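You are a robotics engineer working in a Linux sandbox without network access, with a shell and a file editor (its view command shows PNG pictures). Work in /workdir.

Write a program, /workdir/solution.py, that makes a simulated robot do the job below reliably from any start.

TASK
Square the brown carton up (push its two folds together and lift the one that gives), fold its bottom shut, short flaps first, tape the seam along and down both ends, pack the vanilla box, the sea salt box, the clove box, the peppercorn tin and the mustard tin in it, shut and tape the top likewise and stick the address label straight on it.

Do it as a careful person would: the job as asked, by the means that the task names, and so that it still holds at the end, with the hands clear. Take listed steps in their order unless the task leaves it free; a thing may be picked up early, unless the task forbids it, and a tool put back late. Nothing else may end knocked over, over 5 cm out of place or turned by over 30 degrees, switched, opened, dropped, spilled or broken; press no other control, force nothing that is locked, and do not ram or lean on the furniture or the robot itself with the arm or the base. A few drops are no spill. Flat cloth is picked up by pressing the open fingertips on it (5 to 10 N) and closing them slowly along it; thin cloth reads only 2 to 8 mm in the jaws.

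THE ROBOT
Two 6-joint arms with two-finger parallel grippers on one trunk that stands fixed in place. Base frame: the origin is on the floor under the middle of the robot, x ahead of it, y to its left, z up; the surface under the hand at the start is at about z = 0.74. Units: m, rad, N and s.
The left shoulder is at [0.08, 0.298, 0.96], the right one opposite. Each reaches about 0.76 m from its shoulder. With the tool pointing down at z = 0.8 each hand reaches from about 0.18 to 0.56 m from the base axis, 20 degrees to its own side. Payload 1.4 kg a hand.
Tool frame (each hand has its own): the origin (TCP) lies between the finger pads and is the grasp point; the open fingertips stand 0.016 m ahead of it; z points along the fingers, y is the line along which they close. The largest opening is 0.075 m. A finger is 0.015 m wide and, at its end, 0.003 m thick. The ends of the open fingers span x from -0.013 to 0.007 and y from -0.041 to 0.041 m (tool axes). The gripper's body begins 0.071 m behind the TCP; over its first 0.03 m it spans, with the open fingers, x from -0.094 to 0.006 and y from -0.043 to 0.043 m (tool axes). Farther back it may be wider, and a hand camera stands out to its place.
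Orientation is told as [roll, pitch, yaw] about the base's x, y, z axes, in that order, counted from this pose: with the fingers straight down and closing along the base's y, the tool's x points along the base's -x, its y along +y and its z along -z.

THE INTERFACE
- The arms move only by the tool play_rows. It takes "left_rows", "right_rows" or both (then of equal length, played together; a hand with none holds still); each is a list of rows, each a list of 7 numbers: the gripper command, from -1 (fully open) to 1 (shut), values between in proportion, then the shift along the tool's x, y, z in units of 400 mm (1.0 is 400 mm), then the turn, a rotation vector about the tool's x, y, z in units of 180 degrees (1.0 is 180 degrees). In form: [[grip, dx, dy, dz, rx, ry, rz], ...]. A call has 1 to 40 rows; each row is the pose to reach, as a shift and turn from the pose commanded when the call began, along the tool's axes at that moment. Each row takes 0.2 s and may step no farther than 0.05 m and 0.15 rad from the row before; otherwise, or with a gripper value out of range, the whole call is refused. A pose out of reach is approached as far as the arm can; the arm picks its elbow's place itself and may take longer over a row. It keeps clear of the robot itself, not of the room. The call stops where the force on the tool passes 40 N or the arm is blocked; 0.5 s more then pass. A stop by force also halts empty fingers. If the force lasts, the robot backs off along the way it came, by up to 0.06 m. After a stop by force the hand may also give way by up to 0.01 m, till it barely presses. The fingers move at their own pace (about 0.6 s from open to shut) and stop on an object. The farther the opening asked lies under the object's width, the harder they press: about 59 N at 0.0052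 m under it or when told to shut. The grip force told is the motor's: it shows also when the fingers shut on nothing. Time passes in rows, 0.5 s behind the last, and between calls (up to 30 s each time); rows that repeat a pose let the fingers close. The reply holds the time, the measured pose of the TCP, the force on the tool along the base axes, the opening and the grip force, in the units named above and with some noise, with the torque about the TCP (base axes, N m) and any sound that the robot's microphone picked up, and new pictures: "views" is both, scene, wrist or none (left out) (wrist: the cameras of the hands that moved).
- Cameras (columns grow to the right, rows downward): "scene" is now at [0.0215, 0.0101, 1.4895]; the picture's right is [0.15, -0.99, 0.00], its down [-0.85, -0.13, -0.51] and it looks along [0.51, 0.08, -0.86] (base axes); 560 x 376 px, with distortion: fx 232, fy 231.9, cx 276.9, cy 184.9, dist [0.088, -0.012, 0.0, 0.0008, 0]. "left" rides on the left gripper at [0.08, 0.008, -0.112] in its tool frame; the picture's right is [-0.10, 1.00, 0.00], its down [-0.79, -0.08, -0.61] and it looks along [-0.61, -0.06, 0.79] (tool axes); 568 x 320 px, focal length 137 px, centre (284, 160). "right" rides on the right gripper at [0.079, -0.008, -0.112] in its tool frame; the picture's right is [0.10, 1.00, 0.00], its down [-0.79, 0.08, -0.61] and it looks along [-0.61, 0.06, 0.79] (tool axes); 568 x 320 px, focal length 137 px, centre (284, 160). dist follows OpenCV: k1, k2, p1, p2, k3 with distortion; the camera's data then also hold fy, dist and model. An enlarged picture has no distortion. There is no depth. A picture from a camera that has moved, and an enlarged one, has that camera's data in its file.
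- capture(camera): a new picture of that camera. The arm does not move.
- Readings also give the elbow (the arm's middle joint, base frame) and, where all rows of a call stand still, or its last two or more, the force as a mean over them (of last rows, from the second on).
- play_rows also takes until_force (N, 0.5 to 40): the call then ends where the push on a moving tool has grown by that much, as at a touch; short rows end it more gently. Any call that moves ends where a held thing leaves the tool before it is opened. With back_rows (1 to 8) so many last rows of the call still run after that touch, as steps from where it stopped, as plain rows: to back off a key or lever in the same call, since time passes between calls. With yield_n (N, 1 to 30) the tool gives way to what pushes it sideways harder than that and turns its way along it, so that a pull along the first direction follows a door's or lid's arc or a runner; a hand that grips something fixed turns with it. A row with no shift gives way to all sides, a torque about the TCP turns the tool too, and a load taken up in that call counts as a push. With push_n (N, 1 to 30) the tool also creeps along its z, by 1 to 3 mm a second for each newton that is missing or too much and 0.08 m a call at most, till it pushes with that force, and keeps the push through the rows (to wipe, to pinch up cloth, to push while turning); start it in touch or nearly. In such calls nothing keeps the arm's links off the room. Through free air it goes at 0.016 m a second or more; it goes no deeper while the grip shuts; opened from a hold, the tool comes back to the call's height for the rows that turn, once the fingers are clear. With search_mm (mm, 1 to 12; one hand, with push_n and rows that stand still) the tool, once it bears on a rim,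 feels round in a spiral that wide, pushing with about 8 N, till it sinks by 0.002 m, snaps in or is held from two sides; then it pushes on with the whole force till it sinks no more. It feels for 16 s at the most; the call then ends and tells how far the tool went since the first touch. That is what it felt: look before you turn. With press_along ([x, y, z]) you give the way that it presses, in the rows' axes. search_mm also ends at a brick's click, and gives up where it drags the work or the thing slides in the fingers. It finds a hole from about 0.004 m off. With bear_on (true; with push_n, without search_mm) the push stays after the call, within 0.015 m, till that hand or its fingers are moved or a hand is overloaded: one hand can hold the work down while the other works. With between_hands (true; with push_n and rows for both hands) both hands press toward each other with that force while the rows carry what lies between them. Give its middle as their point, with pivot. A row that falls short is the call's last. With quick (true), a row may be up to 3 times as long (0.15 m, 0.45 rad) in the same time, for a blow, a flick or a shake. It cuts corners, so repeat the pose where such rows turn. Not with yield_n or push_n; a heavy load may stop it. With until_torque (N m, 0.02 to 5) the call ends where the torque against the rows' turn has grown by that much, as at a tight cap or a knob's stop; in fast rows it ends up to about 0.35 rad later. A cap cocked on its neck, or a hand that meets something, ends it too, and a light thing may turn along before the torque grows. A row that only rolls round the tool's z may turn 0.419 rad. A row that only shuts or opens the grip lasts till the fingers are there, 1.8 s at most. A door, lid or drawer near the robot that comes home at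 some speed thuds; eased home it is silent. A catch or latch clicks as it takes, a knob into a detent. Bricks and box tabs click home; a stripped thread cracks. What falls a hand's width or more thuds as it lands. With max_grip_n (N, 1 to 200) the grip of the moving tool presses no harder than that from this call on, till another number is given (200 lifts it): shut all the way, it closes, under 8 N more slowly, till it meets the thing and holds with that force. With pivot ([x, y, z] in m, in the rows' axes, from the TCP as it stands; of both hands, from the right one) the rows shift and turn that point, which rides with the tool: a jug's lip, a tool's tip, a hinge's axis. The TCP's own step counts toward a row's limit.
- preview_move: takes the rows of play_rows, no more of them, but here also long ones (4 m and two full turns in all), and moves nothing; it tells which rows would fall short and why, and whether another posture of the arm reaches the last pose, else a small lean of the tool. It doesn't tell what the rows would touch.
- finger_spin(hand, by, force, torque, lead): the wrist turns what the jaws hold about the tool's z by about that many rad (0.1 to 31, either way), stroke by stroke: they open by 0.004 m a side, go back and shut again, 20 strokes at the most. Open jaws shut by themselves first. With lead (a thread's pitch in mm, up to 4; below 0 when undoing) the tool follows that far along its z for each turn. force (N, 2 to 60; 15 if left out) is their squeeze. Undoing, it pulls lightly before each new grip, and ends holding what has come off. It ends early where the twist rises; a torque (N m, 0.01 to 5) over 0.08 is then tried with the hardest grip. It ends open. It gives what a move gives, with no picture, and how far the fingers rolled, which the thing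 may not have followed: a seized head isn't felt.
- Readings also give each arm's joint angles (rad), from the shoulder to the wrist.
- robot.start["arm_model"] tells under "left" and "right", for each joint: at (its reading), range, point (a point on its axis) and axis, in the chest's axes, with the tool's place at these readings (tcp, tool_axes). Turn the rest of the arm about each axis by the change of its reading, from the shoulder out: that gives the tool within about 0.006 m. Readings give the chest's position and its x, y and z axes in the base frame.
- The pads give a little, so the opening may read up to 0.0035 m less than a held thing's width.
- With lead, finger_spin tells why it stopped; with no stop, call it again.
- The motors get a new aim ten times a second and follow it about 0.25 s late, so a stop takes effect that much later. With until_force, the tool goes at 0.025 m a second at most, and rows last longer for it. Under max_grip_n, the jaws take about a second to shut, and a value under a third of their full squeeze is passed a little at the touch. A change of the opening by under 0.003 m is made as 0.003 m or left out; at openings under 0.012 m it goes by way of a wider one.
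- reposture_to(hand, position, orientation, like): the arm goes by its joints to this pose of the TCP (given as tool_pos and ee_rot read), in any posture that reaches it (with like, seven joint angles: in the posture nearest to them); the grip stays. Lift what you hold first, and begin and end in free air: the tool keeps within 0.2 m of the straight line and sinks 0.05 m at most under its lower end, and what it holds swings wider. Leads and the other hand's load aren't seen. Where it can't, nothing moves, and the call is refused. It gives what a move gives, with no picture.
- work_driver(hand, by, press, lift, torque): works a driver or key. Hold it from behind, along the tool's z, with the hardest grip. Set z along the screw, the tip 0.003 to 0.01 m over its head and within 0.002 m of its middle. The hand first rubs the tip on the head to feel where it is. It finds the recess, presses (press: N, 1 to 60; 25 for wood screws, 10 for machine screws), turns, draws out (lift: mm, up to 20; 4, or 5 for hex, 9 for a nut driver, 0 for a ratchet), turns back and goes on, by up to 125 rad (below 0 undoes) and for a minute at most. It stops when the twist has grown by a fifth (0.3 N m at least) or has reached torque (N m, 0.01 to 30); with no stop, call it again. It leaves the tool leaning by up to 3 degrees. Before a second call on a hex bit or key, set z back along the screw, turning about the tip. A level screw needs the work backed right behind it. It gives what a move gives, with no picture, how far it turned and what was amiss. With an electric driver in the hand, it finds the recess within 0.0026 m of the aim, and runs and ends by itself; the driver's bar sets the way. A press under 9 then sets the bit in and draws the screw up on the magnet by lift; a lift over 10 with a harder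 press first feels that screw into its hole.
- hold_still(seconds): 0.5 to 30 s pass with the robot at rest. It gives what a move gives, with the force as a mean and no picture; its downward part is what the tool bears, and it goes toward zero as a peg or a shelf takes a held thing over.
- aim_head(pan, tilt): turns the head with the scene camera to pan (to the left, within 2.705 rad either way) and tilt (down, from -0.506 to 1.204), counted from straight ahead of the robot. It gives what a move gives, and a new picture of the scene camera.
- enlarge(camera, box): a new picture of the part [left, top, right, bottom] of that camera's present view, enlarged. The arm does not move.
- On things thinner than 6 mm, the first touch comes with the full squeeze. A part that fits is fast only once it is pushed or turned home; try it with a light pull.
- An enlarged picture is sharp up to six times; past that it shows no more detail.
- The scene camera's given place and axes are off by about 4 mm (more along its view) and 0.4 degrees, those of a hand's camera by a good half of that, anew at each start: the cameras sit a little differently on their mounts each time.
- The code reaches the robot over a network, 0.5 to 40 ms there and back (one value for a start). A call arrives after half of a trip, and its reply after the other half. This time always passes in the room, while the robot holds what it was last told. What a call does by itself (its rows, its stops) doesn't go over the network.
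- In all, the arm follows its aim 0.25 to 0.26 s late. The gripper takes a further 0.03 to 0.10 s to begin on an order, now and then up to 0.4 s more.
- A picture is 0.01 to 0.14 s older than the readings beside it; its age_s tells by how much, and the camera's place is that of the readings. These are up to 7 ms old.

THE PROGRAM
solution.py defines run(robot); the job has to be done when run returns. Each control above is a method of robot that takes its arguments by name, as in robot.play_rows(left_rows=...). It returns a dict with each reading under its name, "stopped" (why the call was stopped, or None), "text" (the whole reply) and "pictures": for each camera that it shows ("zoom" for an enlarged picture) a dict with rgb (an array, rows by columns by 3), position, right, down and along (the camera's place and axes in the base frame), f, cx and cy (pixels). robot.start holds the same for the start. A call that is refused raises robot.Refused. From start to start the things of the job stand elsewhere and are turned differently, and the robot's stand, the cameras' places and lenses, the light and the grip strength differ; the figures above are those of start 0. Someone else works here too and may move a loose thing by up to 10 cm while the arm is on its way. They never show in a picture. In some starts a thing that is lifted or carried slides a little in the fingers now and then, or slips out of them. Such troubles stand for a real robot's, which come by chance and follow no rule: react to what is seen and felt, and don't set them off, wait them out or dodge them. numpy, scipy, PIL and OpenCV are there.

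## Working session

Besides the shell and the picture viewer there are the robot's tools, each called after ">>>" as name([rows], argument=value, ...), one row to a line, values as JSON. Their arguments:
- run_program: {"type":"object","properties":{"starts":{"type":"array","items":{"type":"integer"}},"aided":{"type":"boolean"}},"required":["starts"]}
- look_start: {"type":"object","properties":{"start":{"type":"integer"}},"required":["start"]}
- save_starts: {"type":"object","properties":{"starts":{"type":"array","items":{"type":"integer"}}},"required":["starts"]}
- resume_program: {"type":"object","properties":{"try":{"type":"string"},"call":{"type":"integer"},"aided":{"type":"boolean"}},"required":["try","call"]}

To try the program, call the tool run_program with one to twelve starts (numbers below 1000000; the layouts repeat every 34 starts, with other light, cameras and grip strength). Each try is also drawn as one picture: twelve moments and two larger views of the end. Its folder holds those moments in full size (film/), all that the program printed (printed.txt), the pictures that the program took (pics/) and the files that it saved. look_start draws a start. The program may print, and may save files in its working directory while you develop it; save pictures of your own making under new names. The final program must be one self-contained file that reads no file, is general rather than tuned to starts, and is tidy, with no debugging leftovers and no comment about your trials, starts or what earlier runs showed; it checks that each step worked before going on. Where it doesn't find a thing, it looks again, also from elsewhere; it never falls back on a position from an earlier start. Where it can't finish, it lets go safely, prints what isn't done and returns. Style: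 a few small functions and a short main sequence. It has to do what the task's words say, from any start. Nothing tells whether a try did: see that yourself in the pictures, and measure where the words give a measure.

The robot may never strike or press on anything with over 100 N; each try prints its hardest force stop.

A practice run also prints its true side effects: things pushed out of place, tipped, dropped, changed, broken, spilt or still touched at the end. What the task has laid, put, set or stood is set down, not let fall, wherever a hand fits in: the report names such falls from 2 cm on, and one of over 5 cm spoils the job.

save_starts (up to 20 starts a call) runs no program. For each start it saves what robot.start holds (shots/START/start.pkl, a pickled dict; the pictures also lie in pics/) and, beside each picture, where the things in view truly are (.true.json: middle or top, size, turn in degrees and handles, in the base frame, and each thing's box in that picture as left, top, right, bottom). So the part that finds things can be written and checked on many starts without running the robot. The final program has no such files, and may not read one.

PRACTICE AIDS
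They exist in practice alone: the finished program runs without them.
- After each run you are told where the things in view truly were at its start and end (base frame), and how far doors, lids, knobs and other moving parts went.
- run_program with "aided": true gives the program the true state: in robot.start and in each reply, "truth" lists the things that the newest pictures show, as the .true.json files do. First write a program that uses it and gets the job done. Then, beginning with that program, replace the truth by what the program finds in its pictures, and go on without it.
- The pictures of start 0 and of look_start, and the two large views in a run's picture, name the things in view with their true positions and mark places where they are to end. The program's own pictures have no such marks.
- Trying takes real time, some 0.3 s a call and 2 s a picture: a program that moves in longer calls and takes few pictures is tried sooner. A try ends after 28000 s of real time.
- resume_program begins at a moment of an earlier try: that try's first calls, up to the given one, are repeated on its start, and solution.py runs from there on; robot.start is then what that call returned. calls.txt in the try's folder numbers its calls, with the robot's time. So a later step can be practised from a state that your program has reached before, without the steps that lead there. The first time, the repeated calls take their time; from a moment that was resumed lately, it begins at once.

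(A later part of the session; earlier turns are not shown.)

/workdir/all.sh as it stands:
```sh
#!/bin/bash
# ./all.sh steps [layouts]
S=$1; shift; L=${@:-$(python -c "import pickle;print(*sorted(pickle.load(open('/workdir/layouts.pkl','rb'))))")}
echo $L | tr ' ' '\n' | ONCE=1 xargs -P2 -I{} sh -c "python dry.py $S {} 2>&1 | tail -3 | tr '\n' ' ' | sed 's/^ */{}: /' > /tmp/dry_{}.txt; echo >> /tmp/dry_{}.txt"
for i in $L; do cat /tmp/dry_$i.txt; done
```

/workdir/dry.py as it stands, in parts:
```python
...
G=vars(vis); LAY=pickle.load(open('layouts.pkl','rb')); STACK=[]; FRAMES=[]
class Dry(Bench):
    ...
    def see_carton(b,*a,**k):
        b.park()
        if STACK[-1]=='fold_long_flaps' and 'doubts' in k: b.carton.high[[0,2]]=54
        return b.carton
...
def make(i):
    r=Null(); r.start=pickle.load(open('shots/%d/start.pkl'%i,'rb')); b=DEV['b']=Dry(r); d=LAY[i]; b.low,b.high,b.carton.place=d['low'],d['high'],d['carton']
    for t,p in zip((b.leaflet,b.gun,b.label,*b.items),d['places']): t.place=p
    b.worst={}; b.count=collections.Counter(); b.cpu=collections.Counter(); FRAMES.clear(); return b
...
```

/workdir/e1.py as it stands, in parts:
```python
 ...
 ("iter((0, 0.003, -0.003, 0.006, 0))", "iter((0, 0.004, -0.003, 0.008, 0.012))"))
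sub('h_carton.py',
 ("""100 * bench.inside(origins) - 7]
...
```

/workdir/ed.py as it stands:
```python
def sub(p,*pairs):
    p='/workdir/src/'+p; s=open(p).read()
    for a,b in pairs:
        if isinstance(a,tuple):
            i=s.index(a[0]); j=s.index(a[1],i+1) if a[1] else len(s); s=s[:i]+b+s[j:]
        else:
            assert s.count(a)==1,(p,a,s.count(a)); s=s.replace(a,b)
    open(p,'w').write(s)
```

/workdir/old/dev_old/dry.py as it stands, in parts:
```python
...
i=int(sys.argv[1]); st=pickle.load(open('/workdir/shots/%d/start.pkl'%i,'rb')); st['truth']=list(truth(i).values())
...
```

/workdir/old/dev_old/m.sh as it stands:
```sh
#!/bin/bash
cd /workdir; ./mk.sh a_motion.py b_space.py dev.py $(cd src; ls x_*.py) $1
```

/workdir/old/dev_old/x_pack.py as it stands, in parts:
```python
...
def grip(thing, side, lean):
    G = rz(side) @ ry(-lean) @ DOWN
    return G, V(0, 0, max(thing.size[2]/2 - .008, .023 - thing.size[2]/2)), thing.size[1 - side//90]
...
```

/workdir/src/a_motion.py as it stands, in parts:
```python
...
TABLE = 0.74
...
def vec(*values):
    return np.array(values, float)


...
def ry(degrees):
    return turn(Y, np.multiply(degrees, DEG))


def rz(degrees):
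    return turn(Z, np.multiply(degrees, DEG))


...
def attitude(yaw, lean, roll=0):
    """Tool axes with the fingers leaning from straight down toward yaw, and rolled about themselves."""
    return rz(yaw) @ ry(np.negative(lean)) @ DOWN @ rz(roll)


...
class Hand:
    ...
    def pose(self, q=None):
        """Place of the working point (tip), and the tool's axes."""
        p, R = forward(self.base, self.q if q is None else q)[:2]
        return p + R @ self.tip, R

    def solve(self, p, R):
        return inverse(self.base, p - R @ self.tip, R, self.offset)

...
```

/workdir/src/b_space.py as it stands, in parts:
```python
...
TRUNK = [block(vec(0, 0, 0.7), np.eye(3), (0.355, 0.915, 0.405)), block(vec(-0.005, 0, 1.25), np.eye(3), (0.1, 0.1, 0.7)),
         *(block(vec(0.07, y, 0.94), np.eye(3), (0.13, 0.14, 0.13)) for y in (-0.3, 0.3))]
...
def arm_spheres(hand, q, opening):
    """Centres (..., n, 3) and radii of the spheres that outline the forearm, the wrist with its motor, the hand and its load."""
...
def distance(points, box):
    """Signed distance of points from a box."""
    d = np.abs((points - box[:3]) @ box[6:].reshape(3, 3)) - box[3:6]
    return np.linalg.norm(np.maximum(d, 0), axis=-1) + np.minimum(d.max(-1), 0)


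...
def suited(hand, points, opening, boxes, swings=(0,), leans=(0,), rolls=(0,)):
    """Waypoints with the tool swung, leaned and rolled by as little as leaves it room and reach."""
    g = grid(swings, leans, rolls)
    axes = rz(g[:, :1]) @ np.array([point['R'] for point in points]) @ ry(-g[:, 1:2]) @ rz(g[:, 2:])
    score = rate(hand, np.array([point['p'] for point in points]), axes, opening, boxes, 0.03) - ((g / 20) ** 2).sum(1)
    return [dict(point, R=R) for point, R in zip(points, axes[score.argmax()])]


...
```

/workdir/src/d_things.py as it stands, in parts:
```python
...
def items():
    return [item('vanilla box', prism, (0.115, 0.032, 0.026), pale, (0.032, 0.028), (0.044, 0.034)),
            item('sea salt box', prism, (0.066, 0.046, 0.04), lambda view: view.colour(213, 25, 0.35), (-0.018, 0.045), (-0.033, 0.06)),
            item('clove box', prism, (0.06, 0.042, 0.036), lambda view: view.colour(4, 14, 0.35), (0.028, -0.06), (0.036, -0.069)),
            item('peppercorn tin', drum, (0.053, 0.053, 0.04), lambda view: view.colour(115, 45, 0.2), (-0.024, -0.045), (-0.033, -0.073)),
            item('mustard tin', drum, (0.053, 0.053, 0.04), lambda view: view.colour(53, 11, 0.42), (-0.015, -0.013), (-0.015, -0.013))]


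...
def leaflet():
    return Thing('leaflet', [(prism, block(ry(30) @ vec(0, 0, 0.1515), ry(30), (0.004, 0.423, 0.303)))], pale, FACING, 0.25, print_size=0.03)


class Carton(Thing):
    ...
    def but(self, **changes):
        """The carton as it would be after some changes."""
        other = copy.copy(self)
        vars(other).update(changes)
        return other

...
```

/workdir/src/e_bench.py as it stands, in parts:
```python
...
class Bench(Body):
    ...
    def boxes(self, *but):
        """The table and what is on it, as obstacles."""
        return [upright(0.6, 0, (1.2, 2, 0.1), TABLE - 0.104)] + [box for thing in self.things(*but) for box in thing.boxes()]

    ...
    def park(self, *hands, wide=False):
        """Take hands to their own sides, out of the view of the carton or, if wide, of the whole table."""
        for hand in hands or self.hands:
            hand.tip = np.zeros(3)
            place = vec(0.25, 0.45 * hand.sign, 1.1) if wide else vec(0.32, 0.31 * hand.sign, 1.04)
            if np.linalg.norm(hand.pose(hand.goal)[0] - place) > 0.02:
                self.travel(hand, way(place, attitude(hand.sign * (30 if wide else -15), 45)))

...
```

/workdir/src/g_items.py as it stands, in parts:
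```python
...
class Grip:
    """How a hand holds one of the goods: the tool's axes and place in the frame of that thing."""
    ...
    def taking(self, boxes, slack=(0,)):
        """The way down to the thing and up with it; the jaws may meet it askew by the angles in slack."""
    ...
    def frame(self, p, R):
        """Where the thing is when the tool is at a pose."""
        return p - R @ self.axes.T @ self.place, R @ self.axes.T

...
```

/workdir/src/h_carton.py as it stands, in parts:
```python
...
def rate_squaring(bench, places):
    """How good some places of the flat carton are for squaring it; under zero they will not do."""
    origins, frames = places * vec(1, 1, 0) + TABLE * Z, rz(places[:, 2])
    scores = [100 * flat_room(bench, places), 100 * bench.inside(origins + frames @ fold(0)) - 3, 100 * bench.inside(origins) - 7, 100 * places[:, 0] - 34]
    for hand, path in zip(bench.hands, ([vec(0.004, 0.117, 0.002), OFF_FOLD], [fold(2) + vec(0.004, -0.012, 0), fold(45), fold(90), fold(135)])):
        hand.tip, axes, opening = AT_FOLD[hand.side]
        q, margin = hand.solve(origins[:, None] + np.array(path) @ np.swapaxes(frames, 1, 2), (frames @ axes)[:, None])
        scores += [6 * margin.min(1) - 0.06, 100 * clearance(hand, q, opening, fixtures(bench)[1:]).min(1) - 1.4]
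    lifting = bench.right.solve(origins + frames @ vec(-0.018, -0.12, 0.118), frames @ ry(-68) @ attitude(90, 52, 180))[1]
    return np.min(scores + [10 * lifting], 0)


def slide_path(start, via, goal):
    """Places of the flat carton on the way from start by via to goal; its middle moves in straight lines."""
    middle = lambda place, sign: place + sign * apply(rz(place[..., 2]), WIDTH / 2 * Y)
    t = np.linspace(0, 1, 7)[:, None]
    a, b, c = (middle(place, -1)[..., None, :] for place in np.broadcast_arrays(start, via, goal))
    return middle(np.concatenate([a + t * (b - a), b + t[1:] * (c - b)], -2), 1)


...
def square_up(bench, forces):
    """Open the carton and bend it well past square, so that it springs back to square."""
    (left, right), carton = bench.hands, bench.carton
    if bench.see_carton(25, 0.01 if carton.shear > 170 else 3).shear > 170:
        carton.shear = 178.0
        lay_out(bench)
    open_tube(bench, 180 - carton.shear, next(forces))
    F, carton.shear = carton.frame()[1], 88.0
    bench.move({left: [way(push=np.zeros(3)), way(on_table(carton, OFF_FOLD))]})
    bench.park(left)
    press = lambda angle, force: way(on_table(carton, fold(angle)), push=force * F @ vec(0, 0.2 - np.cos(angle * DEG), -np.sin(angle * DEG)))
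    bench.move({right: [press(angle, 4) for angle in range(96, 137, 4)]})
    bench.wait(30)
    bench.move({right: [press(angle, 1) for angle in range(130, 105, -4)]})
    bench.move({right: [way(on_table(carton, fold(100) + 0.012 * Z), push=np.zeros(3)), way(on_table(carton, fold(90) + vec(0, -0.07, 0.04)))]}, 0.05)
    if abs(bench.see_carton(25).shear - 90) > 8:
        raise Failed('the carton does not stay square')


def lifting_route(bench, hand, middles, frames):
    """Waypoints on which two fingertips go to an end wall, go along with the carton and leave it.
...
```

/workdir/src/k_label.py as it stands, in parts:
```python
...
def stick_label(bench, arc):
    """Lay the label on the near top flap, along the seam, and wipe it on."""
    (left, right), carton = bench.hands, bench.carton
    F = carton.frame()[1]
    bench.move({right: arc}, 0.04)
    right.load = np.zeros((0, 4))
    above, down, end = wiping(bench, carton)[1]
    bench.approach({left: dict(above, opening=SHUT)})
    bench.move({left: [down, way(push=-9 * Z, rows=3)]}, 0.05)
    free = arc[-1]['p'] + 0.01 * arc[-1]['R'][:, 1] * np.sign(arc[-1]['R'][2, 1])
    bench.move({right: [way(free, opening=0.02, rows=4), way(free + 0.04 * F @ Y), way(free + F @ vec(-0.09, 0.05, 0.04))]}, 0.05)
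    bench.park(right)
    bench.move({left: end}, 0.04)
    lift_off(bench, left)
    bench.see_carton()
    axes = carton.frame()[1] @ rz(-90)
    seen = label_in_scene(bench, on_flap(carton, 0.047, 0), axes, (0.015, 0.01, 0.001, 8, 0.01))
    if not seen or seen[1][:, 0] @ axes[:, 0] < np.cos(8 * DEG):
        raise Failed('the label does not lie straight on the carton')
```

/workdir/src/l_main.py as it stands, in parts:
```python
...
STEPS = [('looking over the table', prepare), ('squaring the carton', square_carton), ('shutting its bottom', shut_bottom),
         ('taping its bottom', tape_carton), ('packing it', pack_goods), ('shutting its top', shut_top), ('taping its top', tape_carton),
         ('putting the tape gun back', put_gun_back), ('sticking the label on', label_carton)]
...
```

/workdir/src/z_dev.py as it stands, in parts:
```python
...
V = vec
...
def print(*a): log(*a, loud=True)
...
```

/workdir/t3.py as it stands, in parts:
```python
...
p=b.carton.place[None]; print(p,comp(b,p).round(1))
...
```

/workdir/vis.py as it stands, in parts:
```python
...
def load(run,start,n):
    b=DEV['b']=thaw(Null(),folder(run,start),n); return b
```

```bash
cd /workdir && cat > q2.py <<'EOF'
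import dry
from dry import *
b=dry.make(30); b.site=V(.40,0,0)
for t in b.items+[b.gun]: t.place=None
b.leaflet.place=V(.9,0,0); b.label.place=V(.7,-.6,0)
def lift(place):
    c=b.carton; c.place=place; c.shear=90.; after=c.but(place=b.site); t=np.linspace(0,1,7); angle=0
    (start,F),end=c.frame(),after.frame()[0]
    frames=np.array([F]*2+list(rz((1-t)*c.place[2])@ry(angle*t))+[ry(angle)]*2)
    middles=np.array([start]*2+[vec(*(start+k*(end-start))[:2],start[2]+.02) for k in t]+[end]*2)
    out=[]
    for h in b.hands:
        r=lifting_route(b,h,middles,frames); out.append(min(h.solve(p['p'],p['R'])[1] for p in r))
    return out
for yaw in (-30,-20,-10,0,10,20,30):
  print('yaw',yaw)
  for x in (.34,.36,.38,.40,.44,.5):
    row=[]
    for y in (-.04,.02,.08,.14,.2):
        pl=V(x,y,yaw); m=lift(pl); b.carton.shear=178.; r=rate_squaring(b,pl[None])[0]
        o,F=pl*V(1,1,0)+TABLE*Z,rz(yaw); b.left.tip=V(.005,0,.016)
        px=max(b.left.solve(o+F@V(-.018,.12,.118),F@ry(-a)@attitude(-90,52,180))[1] for a in (30,68))
        row.append('%5.2f %5.2f r%5.1f p%5.2f'%(*m,r,px) if r>-.5 else '%25s'%'-')
    print(x,' | '.join(row))
EOF
python q2.py
```

```text
yaw -30
0.34                         - |                         - |                         - |                         - |                         -
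0.36                         - |                         - |                         - |                         - |                         -
0.38                         - |                         - |                         - |                         - |                         -
0.4                         - |                         - |                         - |                         - |                         -
0.44                         - |                         - |                         - |                         - |                         -
0.5                         - |                         - |                         - |                         - |                         -
yaw -20
0.34                         - |                         - |                         - |                         - |                         -
0.36                         - |                         - |                         - |                         - |                         -
0.38                         - |                         - |                         - |                         - |                         -
0.4                         - |                         - |                         - |                         - |                         -
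0.44                         - |                         - |                         - |  0.32  0.03 r -0.4 p 0.21 | -0.36  0.04 r  1.0 p-0.05
0.5                         - |                         - |  0.27  0.11 r  0.0 p 0.26 |  0.26  0.12 r  0.8 p 0.20 |                         -
yaw -10
0.34                         - |                         - |                         - |                         - |                         -
0.36                         - |                         - |                         - |                         - |  0.32  0.03 r -0.3 p 0.37
0.38                         - |                         - |                         - |                         - |  0.32  0.05 r  0.1 p 0.35
0.4                         - |                         - |                         - |                         - |  0.33  0.07 r  0.6 p 0.34
0.44                         - |                         - |                         - |  0.27  0.12 r  0.2 p 0.55 |  0.33  0.14 r  1.5 p 0.29
0.5  0.43  0.36 r  1.8 p 0.59 |  0.34  0.28 r  1.3 p 0.55 |  0.28  0.20 r  1.4 p 0.53 |  0.27  0.21 r  2.1 p 0.47 |  0.33  0.17 r  1.0 p 0.20
yaw 0
0.34                         - |                         - |                         - |                         - |                         -
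0.36  0.28  0.30 r  0.3 p 0.26 |                         - |                         - |                         - |  0.27  0.12 r  0.3 p 0.59
0.38  0.26  0.38 r  1.1 p 0.27 |                         - |                         - |  0.27  0.18 r -0.4 p 0.53 |  0.27  0.14 r  0.8 p 0.58
0.4  0.33  0.39 r  1.8 p 0.28 |  0.43  0.38 r  0.0 p 0.56 |  0.31  0.24 r -0.3 p 0.54 |  0.27  0.20 r  0.3 p 0.53 |  0.28  0.17 r  1.4 p 0.57
0.44  0.34  0.40 r  3.1 p 0.31 |  0.43  0.39 r  1.6 p 0.55 |  0.33  0.26 r  1.3 p 0.54 |  0.27  0.22 r  1.7 p 0.53 |  0.27  0.21 r  2.5 p 0.55
0.5  0.36  0.42 r  4.6 p 0.39 |  0.43  0.41 r  3.7 p 0.54 |  0.35  0.29 r  3.4 p 0.55 |  0.29  0.25 r  3.0 p 0.53 |                         -
yaw 10
0.34                         - |                         - |                         - |                         - |                         -
0.36  0.01  0.29 r  0.6 p-0.01 |  0.21  0.40 r  0.6 p 0.17 |  0.26  0.38 r  0.6 p 0.30 |  0.27  0.26 r  0.6 p 0.52 |  0.27  0.22 r  0.6 p 0.56
0.38  0.07  0.29 r  2.6 p 0.01 |  0.24  0.40 r  2.6 p 0.25 |  0.27  0.40 r  1.7 p 0.36 |  0.28  0.27 r  1.7 p 0.53 |  0.27  0.23 r  2.4 p 0.54
0.4  0.13  0.30 r  3.5 p 0.03 |  0.25  0.40 r  3.6 p 0.27 |  0.26  0.41 r  2.5 p 0.44 |  0.29  0.29 r  2.4 p 0.53 |  0.27  0.25 r  3.0 p 0.54
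0.44  0.19  0.30 r  3.6 p 0.06 |  0.28  0.40 r  4.6 p 0.27 |  0.41  0.43 r  3.9 p 0.55 |  0.32  0.32 r  3.8 p 0.54 |  0.27  0.27 r  2.2 p 0.53
0.5  0.25  0.31 r  1.2 p 0.16 |  0.32  0.40 r  3.0 p 0.27 |  0.43  0.43 r  3.4 p 0.49 |  0.36  0.35 r  0.6 p 0.56 |                         -
yaw 20
0.34                         - |                         - |                         - |                         - |                         -
0.36 -0.50  0.27 r -0.5 p-0.26 | -0.68  0.30 r -0.5 p-0.05 |  0.14  0.40 r -0.5 p 0.02 |  0.33  0.42 r -0.5 p 0.24 |  0.36  0.32 r -0.5 p 0.50
0.38 -0.36  0.27 r  2.4 p-0.23 | -0.46  0.30 r  2.5 p-0.02 |  0.22  0.40 r  2.5 p 0.09 |  0.29  0.43 r  2.6 p 0.28 |  0.25  0.33 r  2.6 p 0.53
0.4 -0.23  0.27 r  2.4 p-0.21 |  0.01  0.30 r  3.0 p-0.01 |  0.20  0.39 r  3.0 p 0.16 |  0.26  0.43 r  3.3 p 0.33 |  0.28  0.35 r  2.7 p 0.53
0.44  0.02  0.27 r -0.2 p-0.17 |  0.08  0.30 r  2.0 p 0.01 |  0.26  0.38 r  2.8 p 0.26 |  0.28  0.43 r  2.9 p 0.45 |                         -
0.5                         - |                         - |                         - |                         - |                         -
yaw 30
0.34                         - |                         - |                         - |                         - |                         -
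0.36                         - |                         - |                         - |                         - |                         -
0.38                         - |                         - |                         - |                         - |                         -
0.4                         - |                         - |                         - |                         - |                         -
0.44                         - |                         - |                         - |                         - |                         -
0.5                         - |                         - |                         - |                         - |                         -
```

```bash
cd /workdir && cat > e4.py <<'EOF'
from ed import sub
sub('h_carton.py',
(("    lifting = bench.right.solve(","\n\ndef slide_path"),
'''        lifting = origins + frames @ vec(-0.018, 0.12 * hand.sign, 0.118), frames @ ry(-30 if hand.sign > 0 else -68) @ attitude(-90 * hand.sign, 52, 180)
        scores.append(10 * hand.solve(*lifting)[1] - 0.8 * (hand.sign > 0))
    return np.min(scores, 0)
'''))
EOF
sed -i 's/for a in (30,68))/for a in (30,))/' q2.py; python e4.py; python q2.py | grep -v -e '- |  *- |  *- |  *- |  *-$'
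cat > q1.py <<'EOF'
import dry
from dry import *
b=dry.make(16); print('carton',b.carton.place,'low',b.low,'items',[t.place for t in b.items])
f=dry.G['pick']
def p(b,grip,points):
    b.worst={}; f(b,grip,points); print(grip.thing.name,grip.hand.side,grip.thing.place,grip.place,[ (q['p'],q['R'][:,2]) for q in points[:2]],b.worst.get(('pick','l','trunk')))
dry.G['pick']=p
STEPS[0][1](b)
EOF
python q1.py
```

```text
yaw -30
yaw -20
0.44                         - |                         - |                         - |  0.32  0.03 r -0.4 p 0.21 |                         -
0.5                         - |                         - |  0.27  0.11 r  0.0 p 0.26 |                         - |                         -
yaw -10
0.36                         - |                         - |                         - |                         - |  0.32  0.03 r -0.3 p 0.37
0.38                         - |                         - |                         - |                         - |  0.32  0.05 r  0.1 p 0.35
0.4                         - |                         - |                         - |                         - |  0.33  0.07 r  0.6 p 0.34
0.44                         - |                         - |                         - |  0.27  0.12 r  0.2 p 0.55 |  0.33  0.14 r  1.5 p 0.29
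0.5  0.43  0.36 r  1.8 p 0.59 |  0.34  0.28 r  1.3 p 0.55 |  0.28  0.20 r  1.4 p 0.53 |  0.27  0.21 r  2.1 p 0.47 |  0.33  0.17 r  0.8 p 0.14
yaw 0
0.36  0.28  0.30 r  0.3 p 0.26 |                         - |                         - |                         - |  0.27  0.12 r  0.3 p 0.59
0.38  0.26  0.38 r  1.1 p 0.27 |                         - |                         - |  0.27  0.18 r -0.4 p 0.53 |  0.27  0.14 r  0.8 p 0.58
0.4  0.33  0.39 r  1.8 p 0.28 |  0.43  0.38 r  0.0 p 0.56 |  0.31  0.24 r -0.3 p 0.54 |  0.27  0.20 r  0.3 p 0.53 |  0.28  0.17 r  1.4 p 0.57
0.44  0.34  0.40 r  2.2 p 0.31 |  0.43  0.39 r  1.6 p 0.55 |  0.33  0.26 r  1.3 p 0.54 |  0.27  0.22 r  1.7 p 0.53 |  0.27  0.21 r  2.5 p 0.55
0.5  0.36  0.42 r  2.5 p 0.33 |  0.43  0.41 r  3.7 p 0.54 |  0.35  0.29 r  3.4 p 0.55 |  0.29  0.25 r  3.0 p 0.53 |                         -
yaw 10
0.36                         - |  0.21  0.40 r  0.6 p 0.17 |  0.26  0.38 r  0.6 p 0.30 |  0.27  0.26 r  0.6 p 0.52 |  0.27  0.22 r  0.6 p 0.56
0.38                         - |  0.24  0.40 r  1.6 p 0.25 |  0.27  0.40 r  1.7 p 0.36 |  0.28  0.27 r  1.7 p 0.53 |  0.27  0.23 r  2.4 p 0.54
0.4                         - |  0.25  0.40 r  1.8 p 0.27 |  0.26  0.41 r  2.5 p 0.44 |  0.29  0.29 r  2.4 p 0.53 |  0.27  0.25 r  3.0 p 0.54
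0.44  0.19  0.30 r -0.3 p 0.06 |  0.28  0.40 r  1.8 p 0.27 |  0.41  0.43 r  3.9 p 0.55 |  0.32  0.32 r  3.8 p 0.54 |  0.27  0.27 r  2.2 p 0.53
0.5  0.25  0.31 r  0.1 p 0.09 |  0.32  0.40 r  1.8 p 0.27 |  0.43  0.43 r  3.4 p 0.49 |  0.36  0.35 r  0.6 p 0.56 |                         -
yaw 20
0.36                         - |                         - |                         - |  0.33  0.42 r -0.5 p 0.24 |  0.36  0.32 r -0.5 p 0.50
0.38                         - |                         - |  0.22  0.40 r -0.0 p 0.09 |  0.29  0.43 r  1.9 p 0.28 |  0.25  0.33 r  2.6 p 0.53
0.4                         - |                         - |  0.20  0.39 r  0.7 p 0.16 |  0.26  0.43 r  2.4 p 0.33 |  0.28  0.35 r  2.7 p 0.53
0.44                         - |                         - |  0.26  0.38 r  1.7 p 0.26 |  0.28  0.43 r  2.9 p 0.45 |                         -
yaw 30
carton [  0.39    0.02  -15.863] low [ 0.192 -0.596] items [array([  0.263,   0.308, 101.974]), array([  0.428,   0.243, 172.722]), array([  0.516,   0.261, 154.957]), array([ 0.195,  0.096, -0.592]), array([0.427, 0.355, 0.46 ])]
clove box left [  0.516   0.261 154.957] [0.    0.    0.028] [(array([0.516, 0.261, 0.838]), array([ 0.,  0., -1.])), (array([0.516, 0.261, 0.768]), array([ 0.,  0., -1.]))] 0.10745482236092309
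sea salt box left [  0.428   0.243 172.722] [0.    0.    0.032] [(array([0.428, 0.243, 0.842]), array([ 0.,  0., -1.])), (array([0.428, 0.243, 0.772]), array([ 0.,  0., -1.]))] 0.10109286681505415
peppercorn tin left [ 0.195  0.096 -0.592] [0.    0.    0.032] [(array([0.22 , 0.096, 0.833]), array([-0.643,  0.007, -0.766])), (array([0.195, 0.096, 0.772]), array([-0.643,  0.007, -0.766]))] -0.013739329376105083
```

```bash
cd /workdir && cat > q1.py <<'EOF'
import dry
from dry import *
b=dry.make(16); t=b.items[3]; h=b.left
for x in (.195,.2,.21):
  t.place=V(x,.096,0)
  for h in b.hands:
    for lean in (0,10,20,30,40,50,55,60,-20,-30,-40,-50):
      for back in (0,-.15):
        g=Grip(h,t,0,lean,back); s,pts=g.taking(b.boxes(t),range(-30,31,10))
        if s<-12: continue
        q=h.solve(pts[1]['p'],pts[1]['R'])[0]; c,r=arm_spheres(h,q,g.opening); d=distance(c,TRUNK[0])-r; k=d.argmin()
        print(x,h.side,lean,back,'%.1f'%s,'z',pts[1]['R'][:,2],'x',pts[1]['R'][:,0],'gap %.4f'%d[k],c[k],r[k])
EOF
python q1.py; ls shots/16/ shots/16/pics; python -c "
import json;d=json.load(open('/workdir/shots/16/pics/000_scene.true.json'));print([ (t['name'],t['centre']) for t in (d if isinstance(d,list) else d.get('things',d)) if 'tin' in t['name'] or 'table' in t['name']])"
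```

```text
0.195 left 0 -0.15 -11.4 z [-0.354 -0.354 -0.866] x [-0.707  0.707  0.   ] gap -0.0116 [0.168 0.065 0.785] 0.002
0.195 left -20 0 -11.0 z [-0.457 -0.107 -0.883] x [-0.755  0.571  0.321] gap -0.0132 [0.166 0.065 0.778] 0.002
0.195 left -20 -0.15 -4.8 z [-0.457 -0.107 -0.883] x [-0.755  0.571  0.321] gap -0.0063 [0.173 0.061 0.778] 0.002
0.195 left -30 0 -3.2 z [-0.522 -0.016 -0.853] x [-0.814  0.308  0.492] gap -0.0059 [0.174 0.06  0.771] 0.002
0.195 left -30 -0.15 2.2 z [-0.522 -0.016 -0.853] x [-0.814  0.308  0.492] gap 0.0017 [0.181 0.058 0.771] 0.002
0.195 left -40 0 2.9 z [-0.643  0.    -0.766] x [-0.766  0.     0.643] gap 0.0027 [0.182 0.135 0.764] 0.002
0.195 left -40 -0.15 2.9 z [-0.643  0.    -0.766] x [-0.766  0.     0.643] gap 0.0106 [0.19  0.135 0.764] 0.002
0.195 left -50 0 -0.5 z [-0.766  0.    -0.643] x [-0.643  0.     0.766] gap 0.0016 [0.181 0.135 0.767] 0.002
0.195 left -50 -0.15 0.7 z [-0.74  -0.198 -0.643] x [-0.621 -0.166  0.766] gap -0.0005 [0.179 0.133 0.767] 0.002
0.195 right 0 -0.15 -11.4 z [-0.354  0.354 -0.866] x [-0.707 -0.707  0.   ] gap -0.0116 [0.168 0.127 0.785] 0.002
0.195 right -20 0 -11.1 z [-0.457  0.107 -0.883] x [-0.755 -0.571  0.321] gap -0.0132 [0.166 0.127 0.778] 0.002
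0.195 right -20 -0.15 -5.1 z [-0.457  0.107 -0.883] x [-0.755 -0.571  0.321] gap -0.0063 [0.173 0.131 0.778] 0.002
0.195 right -30 0 -4.6 z [-0.56   0.157 -0.814] x [-0.792 -0.389  0.47 ] gap -0.0059 [0.174 0.132 0.78 ] 0.002
0.195 right -30 -0.15 0.4 z [-0.522 -0.016 -0.853] x [-0.814  0.308  0.492] gap 0.0001 [0.194 0.113 0.91 ] 0.018
0.195 right -40 0 0.8 z [-0.643  0.133 -0.754] x [-0.766 -0.112  0.633] gap 0.0027 [0.182 0.136 0.773] 0.002
0.195 right -40 -0.15 2.0 z [-0.621  0.166 -0.766] x [-0.74   0.198  0.643] gap 0.0006 [0.18  0.059 0.764] 0.002
0.195 right -50 0 -4.9 z [-0.711  0.306 -0.633] x [-0.655  0.038  0.754] gap -0.0078 [0.172 0.063 0.762] 0.002
0.195 right -50 -0.15 -1.3 z [-0.74   0.198 -0.643] x [-0.621  0.166  0.766] gap -0.0005 [0.179 0.059 0.767] 0.002
0.2 left 0 0 -12.0 z [-0.354 -0.354 -0.866] x [-0.707  0.707  0.   ] gap -0.0122 [0.167 0.07  0.785] 0.002
0.2 left 0 -0.15 -6.9 z [-0.354 -0.354 -0.866] x [-0.707  0.707  0.   ] gap -0.0066 [0.173 0.065 0.785] 0.002
0.2 left 10 -0.15 -11.9 z [-0.205 -0.319 -0.925] x [-0.544  0.823 -0.163] gap -0.0143 [0.165 0.084 0.848] 0.002
0.2 left 20 -0.15 -11.4 z [-0.236 -0.531 -0.814] x [-0.618  0.728 -0.296] gap -0.0115 [0.168 0.068 0.784] 0.002
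0.2 left -20 0 -6.5 z [-0.457 -0.107 -0.883] x [-0.755  0.571  0.321] gap -0.0082 [0.171 0.065 0.778] 0.002
0.2 left -20 -0.15 -0.3 z [-0.457 -0.107 -0.883] x [-0.755  0.571  0.321] gap -0.0013 [0.178 0.061 0.778] 0.002
0.2 left -30 0 1.3 z [-0.522 -0.016 -0.853] x [-0.814  0.308  0.492] gap -0.0009 [0.179 0.06  0.771] 0.002
0.2 left -30 -0.15 2.8 z [-0.483  0.129 -0.866] x [-0.837  0.224  0.5  ] gap 0.0025 [0.197 0.105 0.909] 0.018
0.2 left -40 0 3.0 z [-0.643  0.    -0.766] x [-0.766  0.     0.643] gap 0.0077 [0.187 0.136 0.764] 0.002
0.2 left -40 -0.15 3.0 z [-0.621 -0.166 -0.766] x [-0.74  -0.198  0.643] gap 0.0056 [0.185 0.133 0.764] 0.002
0.2 left -50 0 -0.4 z [-0.711 -0.306 -0.633] x [-0.655 -0.038  0.754] gap -0.0028 [0.177 0.129 0.762] 0.002
0.2 left -50 -0.15 0.7 z [-0.711 -0.306 -0.633] x [-0.655 -0.038  0.754] gap 0.0049 [0.184 0.131 0.762] 0.002
0.2 right 0 0 -12.0 z [-0.354  0.354 -0.866] x [-0.707 -0.707  0.   ] gap -0.0122 [0.167 0.122 0.785] 0.002
0.2 right 0 -0.15 -6.9 z [-0.354  0.354 -0.866] x [-0.707 -0.707  0.   ] gap -0.0066 [0.173 0.127 0.785] 0.002
0.2 right 10 -0.15 -11.9 z [-0.205  0.319 -0.925] x [-0.544 -0.823 -0.163] gap -0.0143 [0.165 0.108 0.848] 0.002
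0.2 right 20 -0.15 -11.4 z [-0.236  0.531 -0.814] x [-0.618 -0.728 -0.296] gap -0.0115 [0.168 0.124 0.784] 0.002
0.2 right 40 0 -10.6 z [-0.621  0.166 -0.766] x [ 0.74  -0.198 -0.643] gap -0.0135 [0.166 0.044 0.864] 0.002
0.2 right 50 0 -11.3 z [-0.663  0.383 -0.643] x [ 0.557 -0.321 -0.766] gap -0.0153 [0.164 0.071 0.772] 0.002
0.2 right 55 0 -11.5 z [-0.709  0.41  -0.574] x [ 0.497 -0.287 -0.819] gap -0.0153 [0.164 0.071 0.774] 0.002
0.2 right 60 0 -11.6 z [-0.793  0.358 -0.492] x [ 0.358 -0.38  -0.853] gap -0.0144 [0.165 0.072 0.784] 0.002
0.2 right -20 0 -6.7 z [-0.457  0.107 -0.883] x [-0.755 -0.571  0.321] gap -0.0082 [0.171 0.127 0.778] 0.002
0.2 right -20 -0.15 -0.7 z [-0.457  0.107 -0.883] x [-0.755 -0.571  0.321] gap -0.0013 [0.178 0.131 0.778] 0.002
0.2 right -30 0 -0.2 z [-0.56   0.157 -0.814] x [-0.792 -0.389  0.47 ] gap -0.0009 [0.179 0.132 0.78 ] 0.002
0.2 right -30 -0.15 1.7 z [-0.5    0.15  -0.853] x [-0.866 -0.087  0.492] gap -0.0002 [0.195 0.064 0.907] 0.018
0.2 right -40 0 0.7 z [-0.643  0.133 -0.754] x [-0.766 -0.112  0.633] gap 0.0077 [0.187 0.136 0.773] 0.002
0.2 right -40 -0.15 2.5 z [-0.621  0.166 -0.766] x [-0.74   0.198  0.643] gap 0.0056 [0.185 0.059 0.764] 0.002
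0.2 right -50 0 -1.4 z [-0.711  0.306 -0.633] x [-0.655  0.038  0.754] gap -0.0028 [0.177 0.063 0.762] 0.002
0.2 right -50 -0.15 -1.5 z [-0.663  0.383 -0.643] x [-0.557  0.321  0.766] gap -0.0044 [0.175 0.065 0.767] 0.002
0.21 left 0 0 -3.0 z [-0.354 -0.354 -0.866] x [-0.707  0.707  0.   ] gap -0.0022 [0.177 0.07  0.785] 0.002
0.21 left 0 -0.15 -1.3 z [-0.354 -0.354 -0.866] x [-0.707  0.707  0.   ] gap 0.0034 [0.183 0.065 0.785] 0.002
0.21 left 10 0 -6.5 z [-0.205 -0.319 -0.925] x [-0.544  0.823 -0.163] gap -0.0082 [0.171 0.091 0.848] 0.002
0.21 left 10 -0.15 -2.9 z [-0.205 -0.319 -0.925] x [-0.544  0.823 -0.163] gap -0.0043 [0.175 0.084 0.848] 0.002
0.21 left 20 0 -6.0 z [-0.236 -0.531 -0.814] x [-0.618  0.728 -0.296] gap -0.0055 [0.174 0.075 0.784] 0.002
0.21 left 20 -0.15 -2.4 z [-0.236 -0.531 -0.814] x [-0.618  0.728 -0.296] gap -0.0015 [0.178 0.068 0.784] 0.002
0.21 left 30 0 -5.2 z [-0.65   0.125 -0.75 ] x [ 0.625  0.65  -0.433] gap -0.0036 [0.176 0.085 0.882] 0.002
0.21 left 30 -0.15 -7.2 z [-0.289 -0.595 -0.75 ] x [-0.466  0.772 -0.433] gap -0.0069 [0.173 0.075 0.784] 0.002
0.21 left 40 0 -4.1 z [-0.688 -0.094 -0.72 ] x [ 0.553  0.573 -0.604] gap -0.0045 [0.175 0.12  0.786] 0.002
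0.21 left 40 -0.15 -7.7 z [-0.204 -0.72  -0.663] x [-0.509  0.657 -0.557] gap -0.0074 [0.172 0.12  0.842] 0.002
0.21 left 50 0 -7.8 z [-0.697 -0.386 -0.604] x [ 0.269  0.64  -0.72 ] gap -0.0088 [0.171 0.109 0.789] 0.002
0.21 left 50 -0.15 -10.1 z [-0.321 -0.766 -0.557] x [-0.383  0.643 -0.663] gap -0.0101 [0.169 0.081 0.786] 0.002
0.21 left 55 0 -7.5 z [-0.782 -0.376 -0.497] x [ 0.116  0.695 -0.709] gap -0.0061 [0.173 0.106 0.798] 0.002
0.21 left 55 -0.15 -9.8 z [-0.287 -0.819 -0.497] x [-0.41   0.574 -0.709] gap -0.0098 [0.17  0.079 0.786] 0.002
0.21 left 60 0 -7.1 z [-0.789 -0.436 -0.433] x [ 0.047  0.66  -0.75 ] gap -0.0053 [0.174 0.106 0.8  ] 0.002
0.21 left 60 -0.15 -9.5 z [-0.25  -0.866 -0.433] x [-0.433  0.5   -0.75 ] gap -0.0094 [0.17  0.078 0.787] 0.002
0.21 left -20 0 0.7 z [-0.457 -0.107 -0.883] x [-0.755  0.571  0.321] gap 0.0018 [0.181 0.065 0.778] 0.002
0.21 left -20 -0.15 2.3 z [-0.378  0.03  -0.925] x [-0.784  0.521  0.337] gap 0.0049 [0.2   0.137 0.903] 0.018
0.21 left -30 0 3.1 z [-0.483  0.129 -0.866] x [-0.837  0.224  0.5  ] gap 0.0047 [0.199 0.107 0.909] 0.018
0.21 left -30 -0.15 3.1 z [-0.483 -0.129 -0.866] x [-0.837 -0.224  0.5  ] gap 0.0081 [0.203 0.102 0.909] 0.018
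0.21 left -40 0 3.0 z [-0.621 -0.166 -0.766] x [-0.74  -0.198  0.643] gap 0.0079 [0.187 0.131 0.764] 0.002
0.21 left -40 -0.15 3.0 z [-0.557 -0.321 -0.766] x [-0.663 -0.383  0.643] gap 0.0065 [0.186 0.128 0.764] 0.002
0.21 left -50 0 1.5 z [-0.608 -0.48  -0.633] x [-0.623 -0.206  0.754] gap -0.0006 [0.179 0.122 0.762] 0.002
0.21 left -50 -0.15 1.7 z [-0.608 -0.48  -0.633] x [-0.623 -0.206  0.754] gap 0.0063 [0.186 0.126 0.762] 0.002
0.21 right 0 0 -3.0 z [-0.354  0.354 -0.866] x [-0.707 -0.707  0.   ] gap -0.0022 [0.177 0.122 0.785] 0.002
0.21 right 0 -0.15 -1.3 z [-0.354  0.354 -0.866] x [-0.707 -0.707  0.   ] gap 0.0034 [0.183 0.127 0.785] 0.002
0.21 right 10 0 -6.5 z [-0.205  0.319 -0.925] x [-0.544 -0.823 -0.163] gap -0.0082 [0.171 0.101 0.848] 0.002
0.21 right 10 -0.15 -2.9 z [-0.205  0.319 -0.925] x [-0.544 -0.823 -0.163] gap -0.0043 [0.175 0.108 0.848] 0.002
0.21 right 20 0 -6.0 z [-0.236  0.531 -0.814] x [-0.618 -0.728 -0.296] gap -0.0055 [0.174 0.117 0.784] 0.002
0.21 right 20 -0.15 -2.4 z [-0.236  0.531 -0.814] x [-0.618 -0.728 -0.296] gap -0.0015 [0.178 0.124 0.784] 0.002
0.21 right 30 0 -9.0 z [-0.289  0.595 -0.75 ] x [-0.466 -0.772 -0.433] gap -0.0089 [0.171 0.109 0.784] 0.002
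0.21 right 30 -0.15 -7.2 z [-0.289  0.595 -0.75 ] x [-0.466 -0.772 -0.433] gap -0.0069 [0.173 0.117 0.784] 0.002
0.21 right 40 0 -1.7 z [-0.621  0.166 -0.766] x [ 0.74  -0.198 -0.643] gap -0.0035 [0.176 0.044 0.864] 0.002
0.21 right 40 -0.15 -7.7 z [-0.204  0.72  -0.663] x [-0.509 -0.657 -0.557] gap -0.0074 [0.172 0.072 0.842] 0.002
0.21 right 50 0 -2.3 z [-0.663  0.383 -0.643] x [ 0.557 -0.321 -0.766] gap -0.0053 [0.174 0.071 0.772] 0.002
0.21 right 50 -0.15 -8.5 z [-0.663  0.383 -0.643] x [ 0.557 -0.321 -0.766] gap -0.0122 [0.167 0.075 0.772] 0.002
0.21 right 55 0 -2.6 z [-0.709  0.41  -0.574] x [ 0.497 -0.287 -0.819] gap -0.0053 [0.174 0.071 0.774] 0.002
0.21 right 55 -0.15 -8.6 z [-0.709  0.41  -0.574] x [ 0.497 -0.287 -0.819] gap -0.0121 [0.167 0.075 0.774] 0.002
0.21 right 60 0 -3.3 z [-0.75   0.433 -0.5  ] x [ 0.433 -0.25  -0.866] gap -0.0050 [0.174 0.071 0.776] 0.002
0.21 right 60 -0.15 -8.9 z [-0.793  0.358 -0.492] x [ 0.358 -0.38  -0.853] gap -0.0113 [0.168 0.076 0.784] 0.002
0.21 right -20 0 0.2 z [-0.457  0.107 -0.883] x [-0.755 -0.571  0.321] gap 0.0018 [0.181 0.127 0.778] 0.002
0.21 right -20 -0.15 1.9 z [-0.357  0.126 -0.925] x [-0.622  0.706  0.337] gap 0.0005 [0.18  0.068 0.769] 0.002
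0.21 right -30 0 2.3 z [-0.483  0.129 -0.866] x [-0.837  0.224  0.5  ] gap 0.0008 [0.195 0.092 0.909] 0.018
0.21 right -30 -0.15 3.1 z [-0.433  0.25  -0.866] x [-0.75   0.433  0.5  ] gap 0.0067 [0.201 0.092 0.909] 0.018
0.21 right -40 0 2.5 z [-0.621  0.166 -0.766] x [-0.74   0.198  0.643] gap 0.0079 [0.187 0.061 0.764] 0.002
0.21 right -40 -0.15 3.0 z [-0.557  0.321 -0.766] x [-0.663  0.383  0.643] gap 0.0065 [0.186 0.064 0.764] 0.002
0.21 right -50 0 -0.1 z [-0.663  0.383 -0.643] x [-0.557  0.321  0.766] gap -0.0013 [0.178 0.069 0.767] 0.002
0.21 right -50 -0.15 -0.2 z [-0.663  0.383 -0.643] x [-0.557  0.321  0.766] gap 0.0056 [0.185 0.065 0.767] 0.002
shots/16/:
pics
start.pkl

shots/16/pics:
000_left.json
000_left.png
000_left.true.json
000_right.json
000_right.png
000_right.true.json
000_scene.json
000_scene.png
000_scene.true.json
[('peppercorn tin', [0.195, 0.095, 0.76]), ('mustard tin', [0.425, 0.357, 0.76])]
```

```bash
cd /workdir && cat > q1.py <<'EOF'
import dry
from dry import *
b=dry.make(16)
pl=Dry.play
def play(b,frames,**k):
    for h in frames[0]:
        Q=np.array([f[h][2] for f in frames]); op=max(frames[-1][h][4],h.width if h in b.held else 0); c,r=arm_spheres(h,Q,op); d=np.stack([distance(c,t)-r for t in TRUNK]); i=np.unravel_index(d.argmin(),d.shape)
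        if d.min()<.001: print(STACK[-1],sys._getframe(2).f_code.co_name,h.side,len(Q),i,d.min(),c[i[1],i[2]],r[i[2]],op,len(h.load),c.shape,h.pose(Q[i[1]])[0],h.pose(Q[i[1]])[1][:,2])
    pl(b,frames,**k)
Dry.play=play
STEPS[0][1](b)
EOF
python q1.py
```

```text
pick pick left 3 (np.int64(0), np.int64(0), np.int64(124)) -0.011739329376105083 [0.168 0.07  0.757] 0.002 0.053 27 (3, 151, 3) [0.195 0.096 0.789] [-0.643  0.007 -0.766]
shift travel left 24 (np.int64(0), np.int64(0), np.int64(132)) -0.0015593707564587316 [0.178 0.125 0.83 ] 0.002 0.053 27 (24, 151, 3) [0.207 0.101 0.822] [-0.628 -0.061 -0.776]
```

```bash
cd /workdir && time ./all.sh 2 | cut -c1-220
```

```text
Still running in the background as job /tmp/bash_jobs.1000/a5b13882c4ef (pid 16688).
```

```bash
cat /tmp/bash_jobs.1000/a5b13882c4ef/stdout | sed 's/site \[[^]]*\] \[[^]]*\] \[[^]]*\]//' | cut -c1-170
```

```text
0: 0 ok t212 cpu39  shift4 slide1 | 
1: 1 ok t211 cpu45  shift4 slide1 | 
2: 2 ok t157 cpu24  shift2 | 
3: 3 ok t227 cpu46  shift5 slide1 | slide:r:addre-4 
4: 4 ok t174 cpu29  shift3 | 
5: 5 ok t218 cpu44  shift4 slide2 | 
6: 6 ok t198 cpu43  shift3 slide1 | 
7: 7 ok t192 cpu28  shift2 slide3 | 
8: 8 ok t196 cpu31  shift3 slide1 | 
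9: 9 ok t201 cpu44  shift4 slide1 | 
10: 10 ok t219 cpu49  shift5 slide1 | slide:r:addre-14 lift_to_site:r:addre-2 
11: 11 ok t192 cpu38  shift3 slide1 | 
12: 12 ok t190 cpu34  shift3 slide1 | 
13: 13 ok t204 cpu38  shift4 slide1 | 
14: 14 ok t175 cpu35  shift3 slide1 | 
15: 15 ok t179 cpu36  shift2 slide1 | 
16: 16 ok t194 cpu37  shift3 slide1 | pick:l:trunk-14 shift:l:trunk-4 
17: 17 ok t166 cpu27  shift3 slide1 | 
18: 18 ok t196 cpu46  shift4 slide1 | 
19: 19 ok t191 cpu34  shift3 slide1 | 
20: 20 ok t141 cpu23  shift1 | 
21: 21 ok t209 cpu46  shift5 slide1 | 
22: 22 ok t179 cpu37  shift3 slide1 | 
23: 23 ok t171 cpu34  shift3 slide1 | 
24: 24 ok t182 cpu29  shift2 slide1 | 
25: 25 ok t173 cpu36  shift3 slide1 | square_up:b:arms-17 
26: 26 ok t171 cpu37  shift3 slide1 | 
27: 27 ok t210 cpu41  shift4 slide1 | 
28: 28 ok t193 cpu38  shift3 slide1 | 
29: 29 ok t163 cpu29  shift1 slide1 | 
30: 30 ok t172 cpu32  shift4 | 
31: 31 ok t143 cpu24  slide1 | 
32: 32 ok t159 cpu29  shift2 slide1 | 
33: 33 ok t194 cpu33  shift3 slide1 | 
```

```bash
cd /workdir && cat > q1.py <<'EOF'
import dry
from dry import *
i=int(sys.argv[1]); b=dry.make(i); print('carton',b.carton.place,'label',b.label.place,'low',b.low)
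pl=Dry.play
def play(b,frames,**k):
    for h in frames[0]:
        Q=np.array([f[h][2] for f in frames]); op=max(frames[-1][h][4],h.width if h in b.held else 0); c,r=arm_spheres(h,Q,op); d=np.stack([distance(c,t)-r for t in b.label.boxes()]); i=np.unravel_index(d.argmin(),d.shape)
        if d.min()<.008: print(STACK[-1],sys._getframe(2).f_code.co_name,h.side,len(Q),[int(x) for x in i],'%.4f'%d.min(),c[i[1],i[2]],r[i[2]],h.pose(Q[i[1]])[0],h.pose(Q[i[1]])[1][:,2],b.carton.place)
    Q={h:np.array([f[h][2] if h in f else h.goal for f in frames]) for h in b.hands}; (c1,r1),(c2,r2)=[arm_spheres(h,Q[h],h.opening) for h in b.hands]
    d=np.linalg.norm(c1[:,:,None]-c2[:,None],axis=-1)-r1[:,None]-r2; i=np.unravel_index(d.argmin(),d.shape)
    if d.min()<.04: print('ARMS',STACK[-1],sys._getframe(2).f_code.co_name,len(frames),[int(x) for x in i],'%.4f'%d.min(),c1[i[0],i[1]],c2[i[0],i[2]],[h.pose(Q[h][i[0]])[0] for h in b.hands],b.carton.place)
    pl(b,frames,**k)
Dry.play=play
STEPS[0][1](b); print(b.site); STEPS[1][1](b)
EOF
(python q1.py 10 > /tmp/a.txt &  python q1.py 25 > /tmp/b.txt; wait; cat /tmp/a.txt /tmp/b.txt); ls -d runs/*start{44,78,71,37,59,93,25} 2>/dev/null
```

```text
carton [ 0.44   0.122 -6.   ] label [ 0.4   -0.203 -7.   ] low [ 0.192 -0.548]
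[0.435 0.095 0.   ]
slide slide right 7 [0, 2, 123] -0.0102 [ 0.344 -0.153  0.812] 0.018 [ 0.436 -0.049  0.758] [ 0.435  0.435 -0.788] [ 0.44   0.122 -6.   ]
slide track right 3 [0, 0, 123] 0.0030 [ 0.343 -0.142  0.802] 0.018 [ 0.435 -0.039  0.748] [ 0.435  0.435 -0.788] [ 0.44   0.122 -6.   ]
lift_to_site lift_to_site right 11 [1, 1, 93] 0.0020 [ 0.394 -0.145  0.829] 0.012 [ 0.413 -0.013  0.857] [ 0.396  0.788 -0.472] [0.435 0.095 0.   ]
lift_to_site lift_to_site right 6 [1, 2, 93] 0.0017 [ 0.395 -0.145  0.829] 0.012 [ 0.413 -0.013  0.857] [ 0.404  0.788 -0.465] [0.435 0.095 0.   ]
carton [  0.435  -0.03  -24.831] label [ 0.61  -0.337  1.014] low [ 0.236 -0.692]
[0.425 0.    0.   ]
ARMS square_up travel 8 [7, 20, 13] 0.0229 [0.319 0.281 1.027] [0.31  0.255 1.003] [array([0.32, 0.31, 1.04]), array([0.34 , 0.24 , 0.818])] [  0.435  -0.03  -24.831]
ARMS square_up travel 24 [0, 20, 10] 0.0231 [0.319 0.281 1.027] [0.323 0.245 1.022] [array([0.32, 0.31, 1.04]), array([0.375, 0.209, 0.848])] [  0.435  -0.03  -24.831]
runs/050_start37
runs/050_start44
runs/056_start44
runs/056_start59
runs/057_start37
runs/057_start59
runs/058_start71
```

```bash
cd /workdir && cat > e5.py <<'EOF'
from ed import sub
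sub('h_carton.py',
("    bench.park(left)\n    press","    bench.park(left, wide=True)\n    press"),
("    if abs(bench.see_carton(25).shear - 90) > 8:","    bench.park(right)\n    if abs(bench.see_carton(25).shear - 90) > 8:"))
sub('b_space.py',
("0.03) - ((g / 20) ** 2).sum(1)","0.03) - ((g / np.maximum(20, g.max(0) / 1.8)) ** 2).sum(1)"))
EOF
python e5.py; (python q1.py 10 > /tmp/a.txt &  python q1.py 25 > /tmp/b.txt; wait; cat /tmp/a.txt /tmp/b.txt);  ./all.sh 2 3 7 | cut -c1-220
```

```text
carton [ 0.44   0.122 -6.   ] label [ 0.4   -0.203 -7.   ] low [ 0.192 -0.548]
[0.435 0.095 0.   ]
slide slide right 7 [0, 2, 123] -0.0102 [ 0.344 -0.153  0.812] 0.018 [ 0.436 -0.049  0.758] [ 0.435  0.435 -0.788] [ 0.44   0.122 -6.   ]
slide track right 3 [0, 0, 123] 0.0030 [ 0.343 -0.142  0.802] 0.018 [ 0.435 -0.039  0.748] [ 0.435  0.435 -0.788] [ 0.44   0.122 -6.   ]
lift_to_site lift_to_site right 11 [1, 1, 93] 0.0020 [ 0.394 -0.145  0.829] 0.012 [ 0.413 -0.013  0.857] [ 0.396  0.788 -0.472] [0.435 0.095 0.   ]
lift_to_site lift_to_site right 6 [1, 2, 93] 0.0017 [ 0.395 -0.145  0.829] 0.012 [ 0.413 -0.013  0.857] [ 0.404  0.788 -0.465] [0.435 0.095 0.   ]
carton [  0.435  -0.03  -24.831] label [ 0.61  -0.337  1.014] low [ 0.236 -0.692]
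[0.425 0.    0.   ]
ARMS square_up travel 8 [7, 20, 13] 0.0229 [0.319 0.281 1.027] [0.31  0.255 1.003] [array([0.32, 0.31, 1.04]), array([0.34 , 0.24 , 0.818])] [  0.435  -0.03  -24.831]
ARMS square_up travel 24 [0, 20, 10] 0.0231 [0.319 0.281 1.027] [0.323 0.245 1.022] [array([0.32, 0.31, 1.04]), array([0.375, 0.209, 0.848])] [  0.435  -0.03  -24.831]
3: 3 ok t229 cpu45 site [0.42 0.  ] [ 0.485  0.    62.   ] [ 0.46 -0.5  40.  ] shift5 slide1 | slide:r:addre-4 
7: 7 ok t198 cpu30 site [0.425 0.   ] [ 0.49  0.   65.  ] [ 0.48 -0.52 40.  ] shift2 slide3 | 
```

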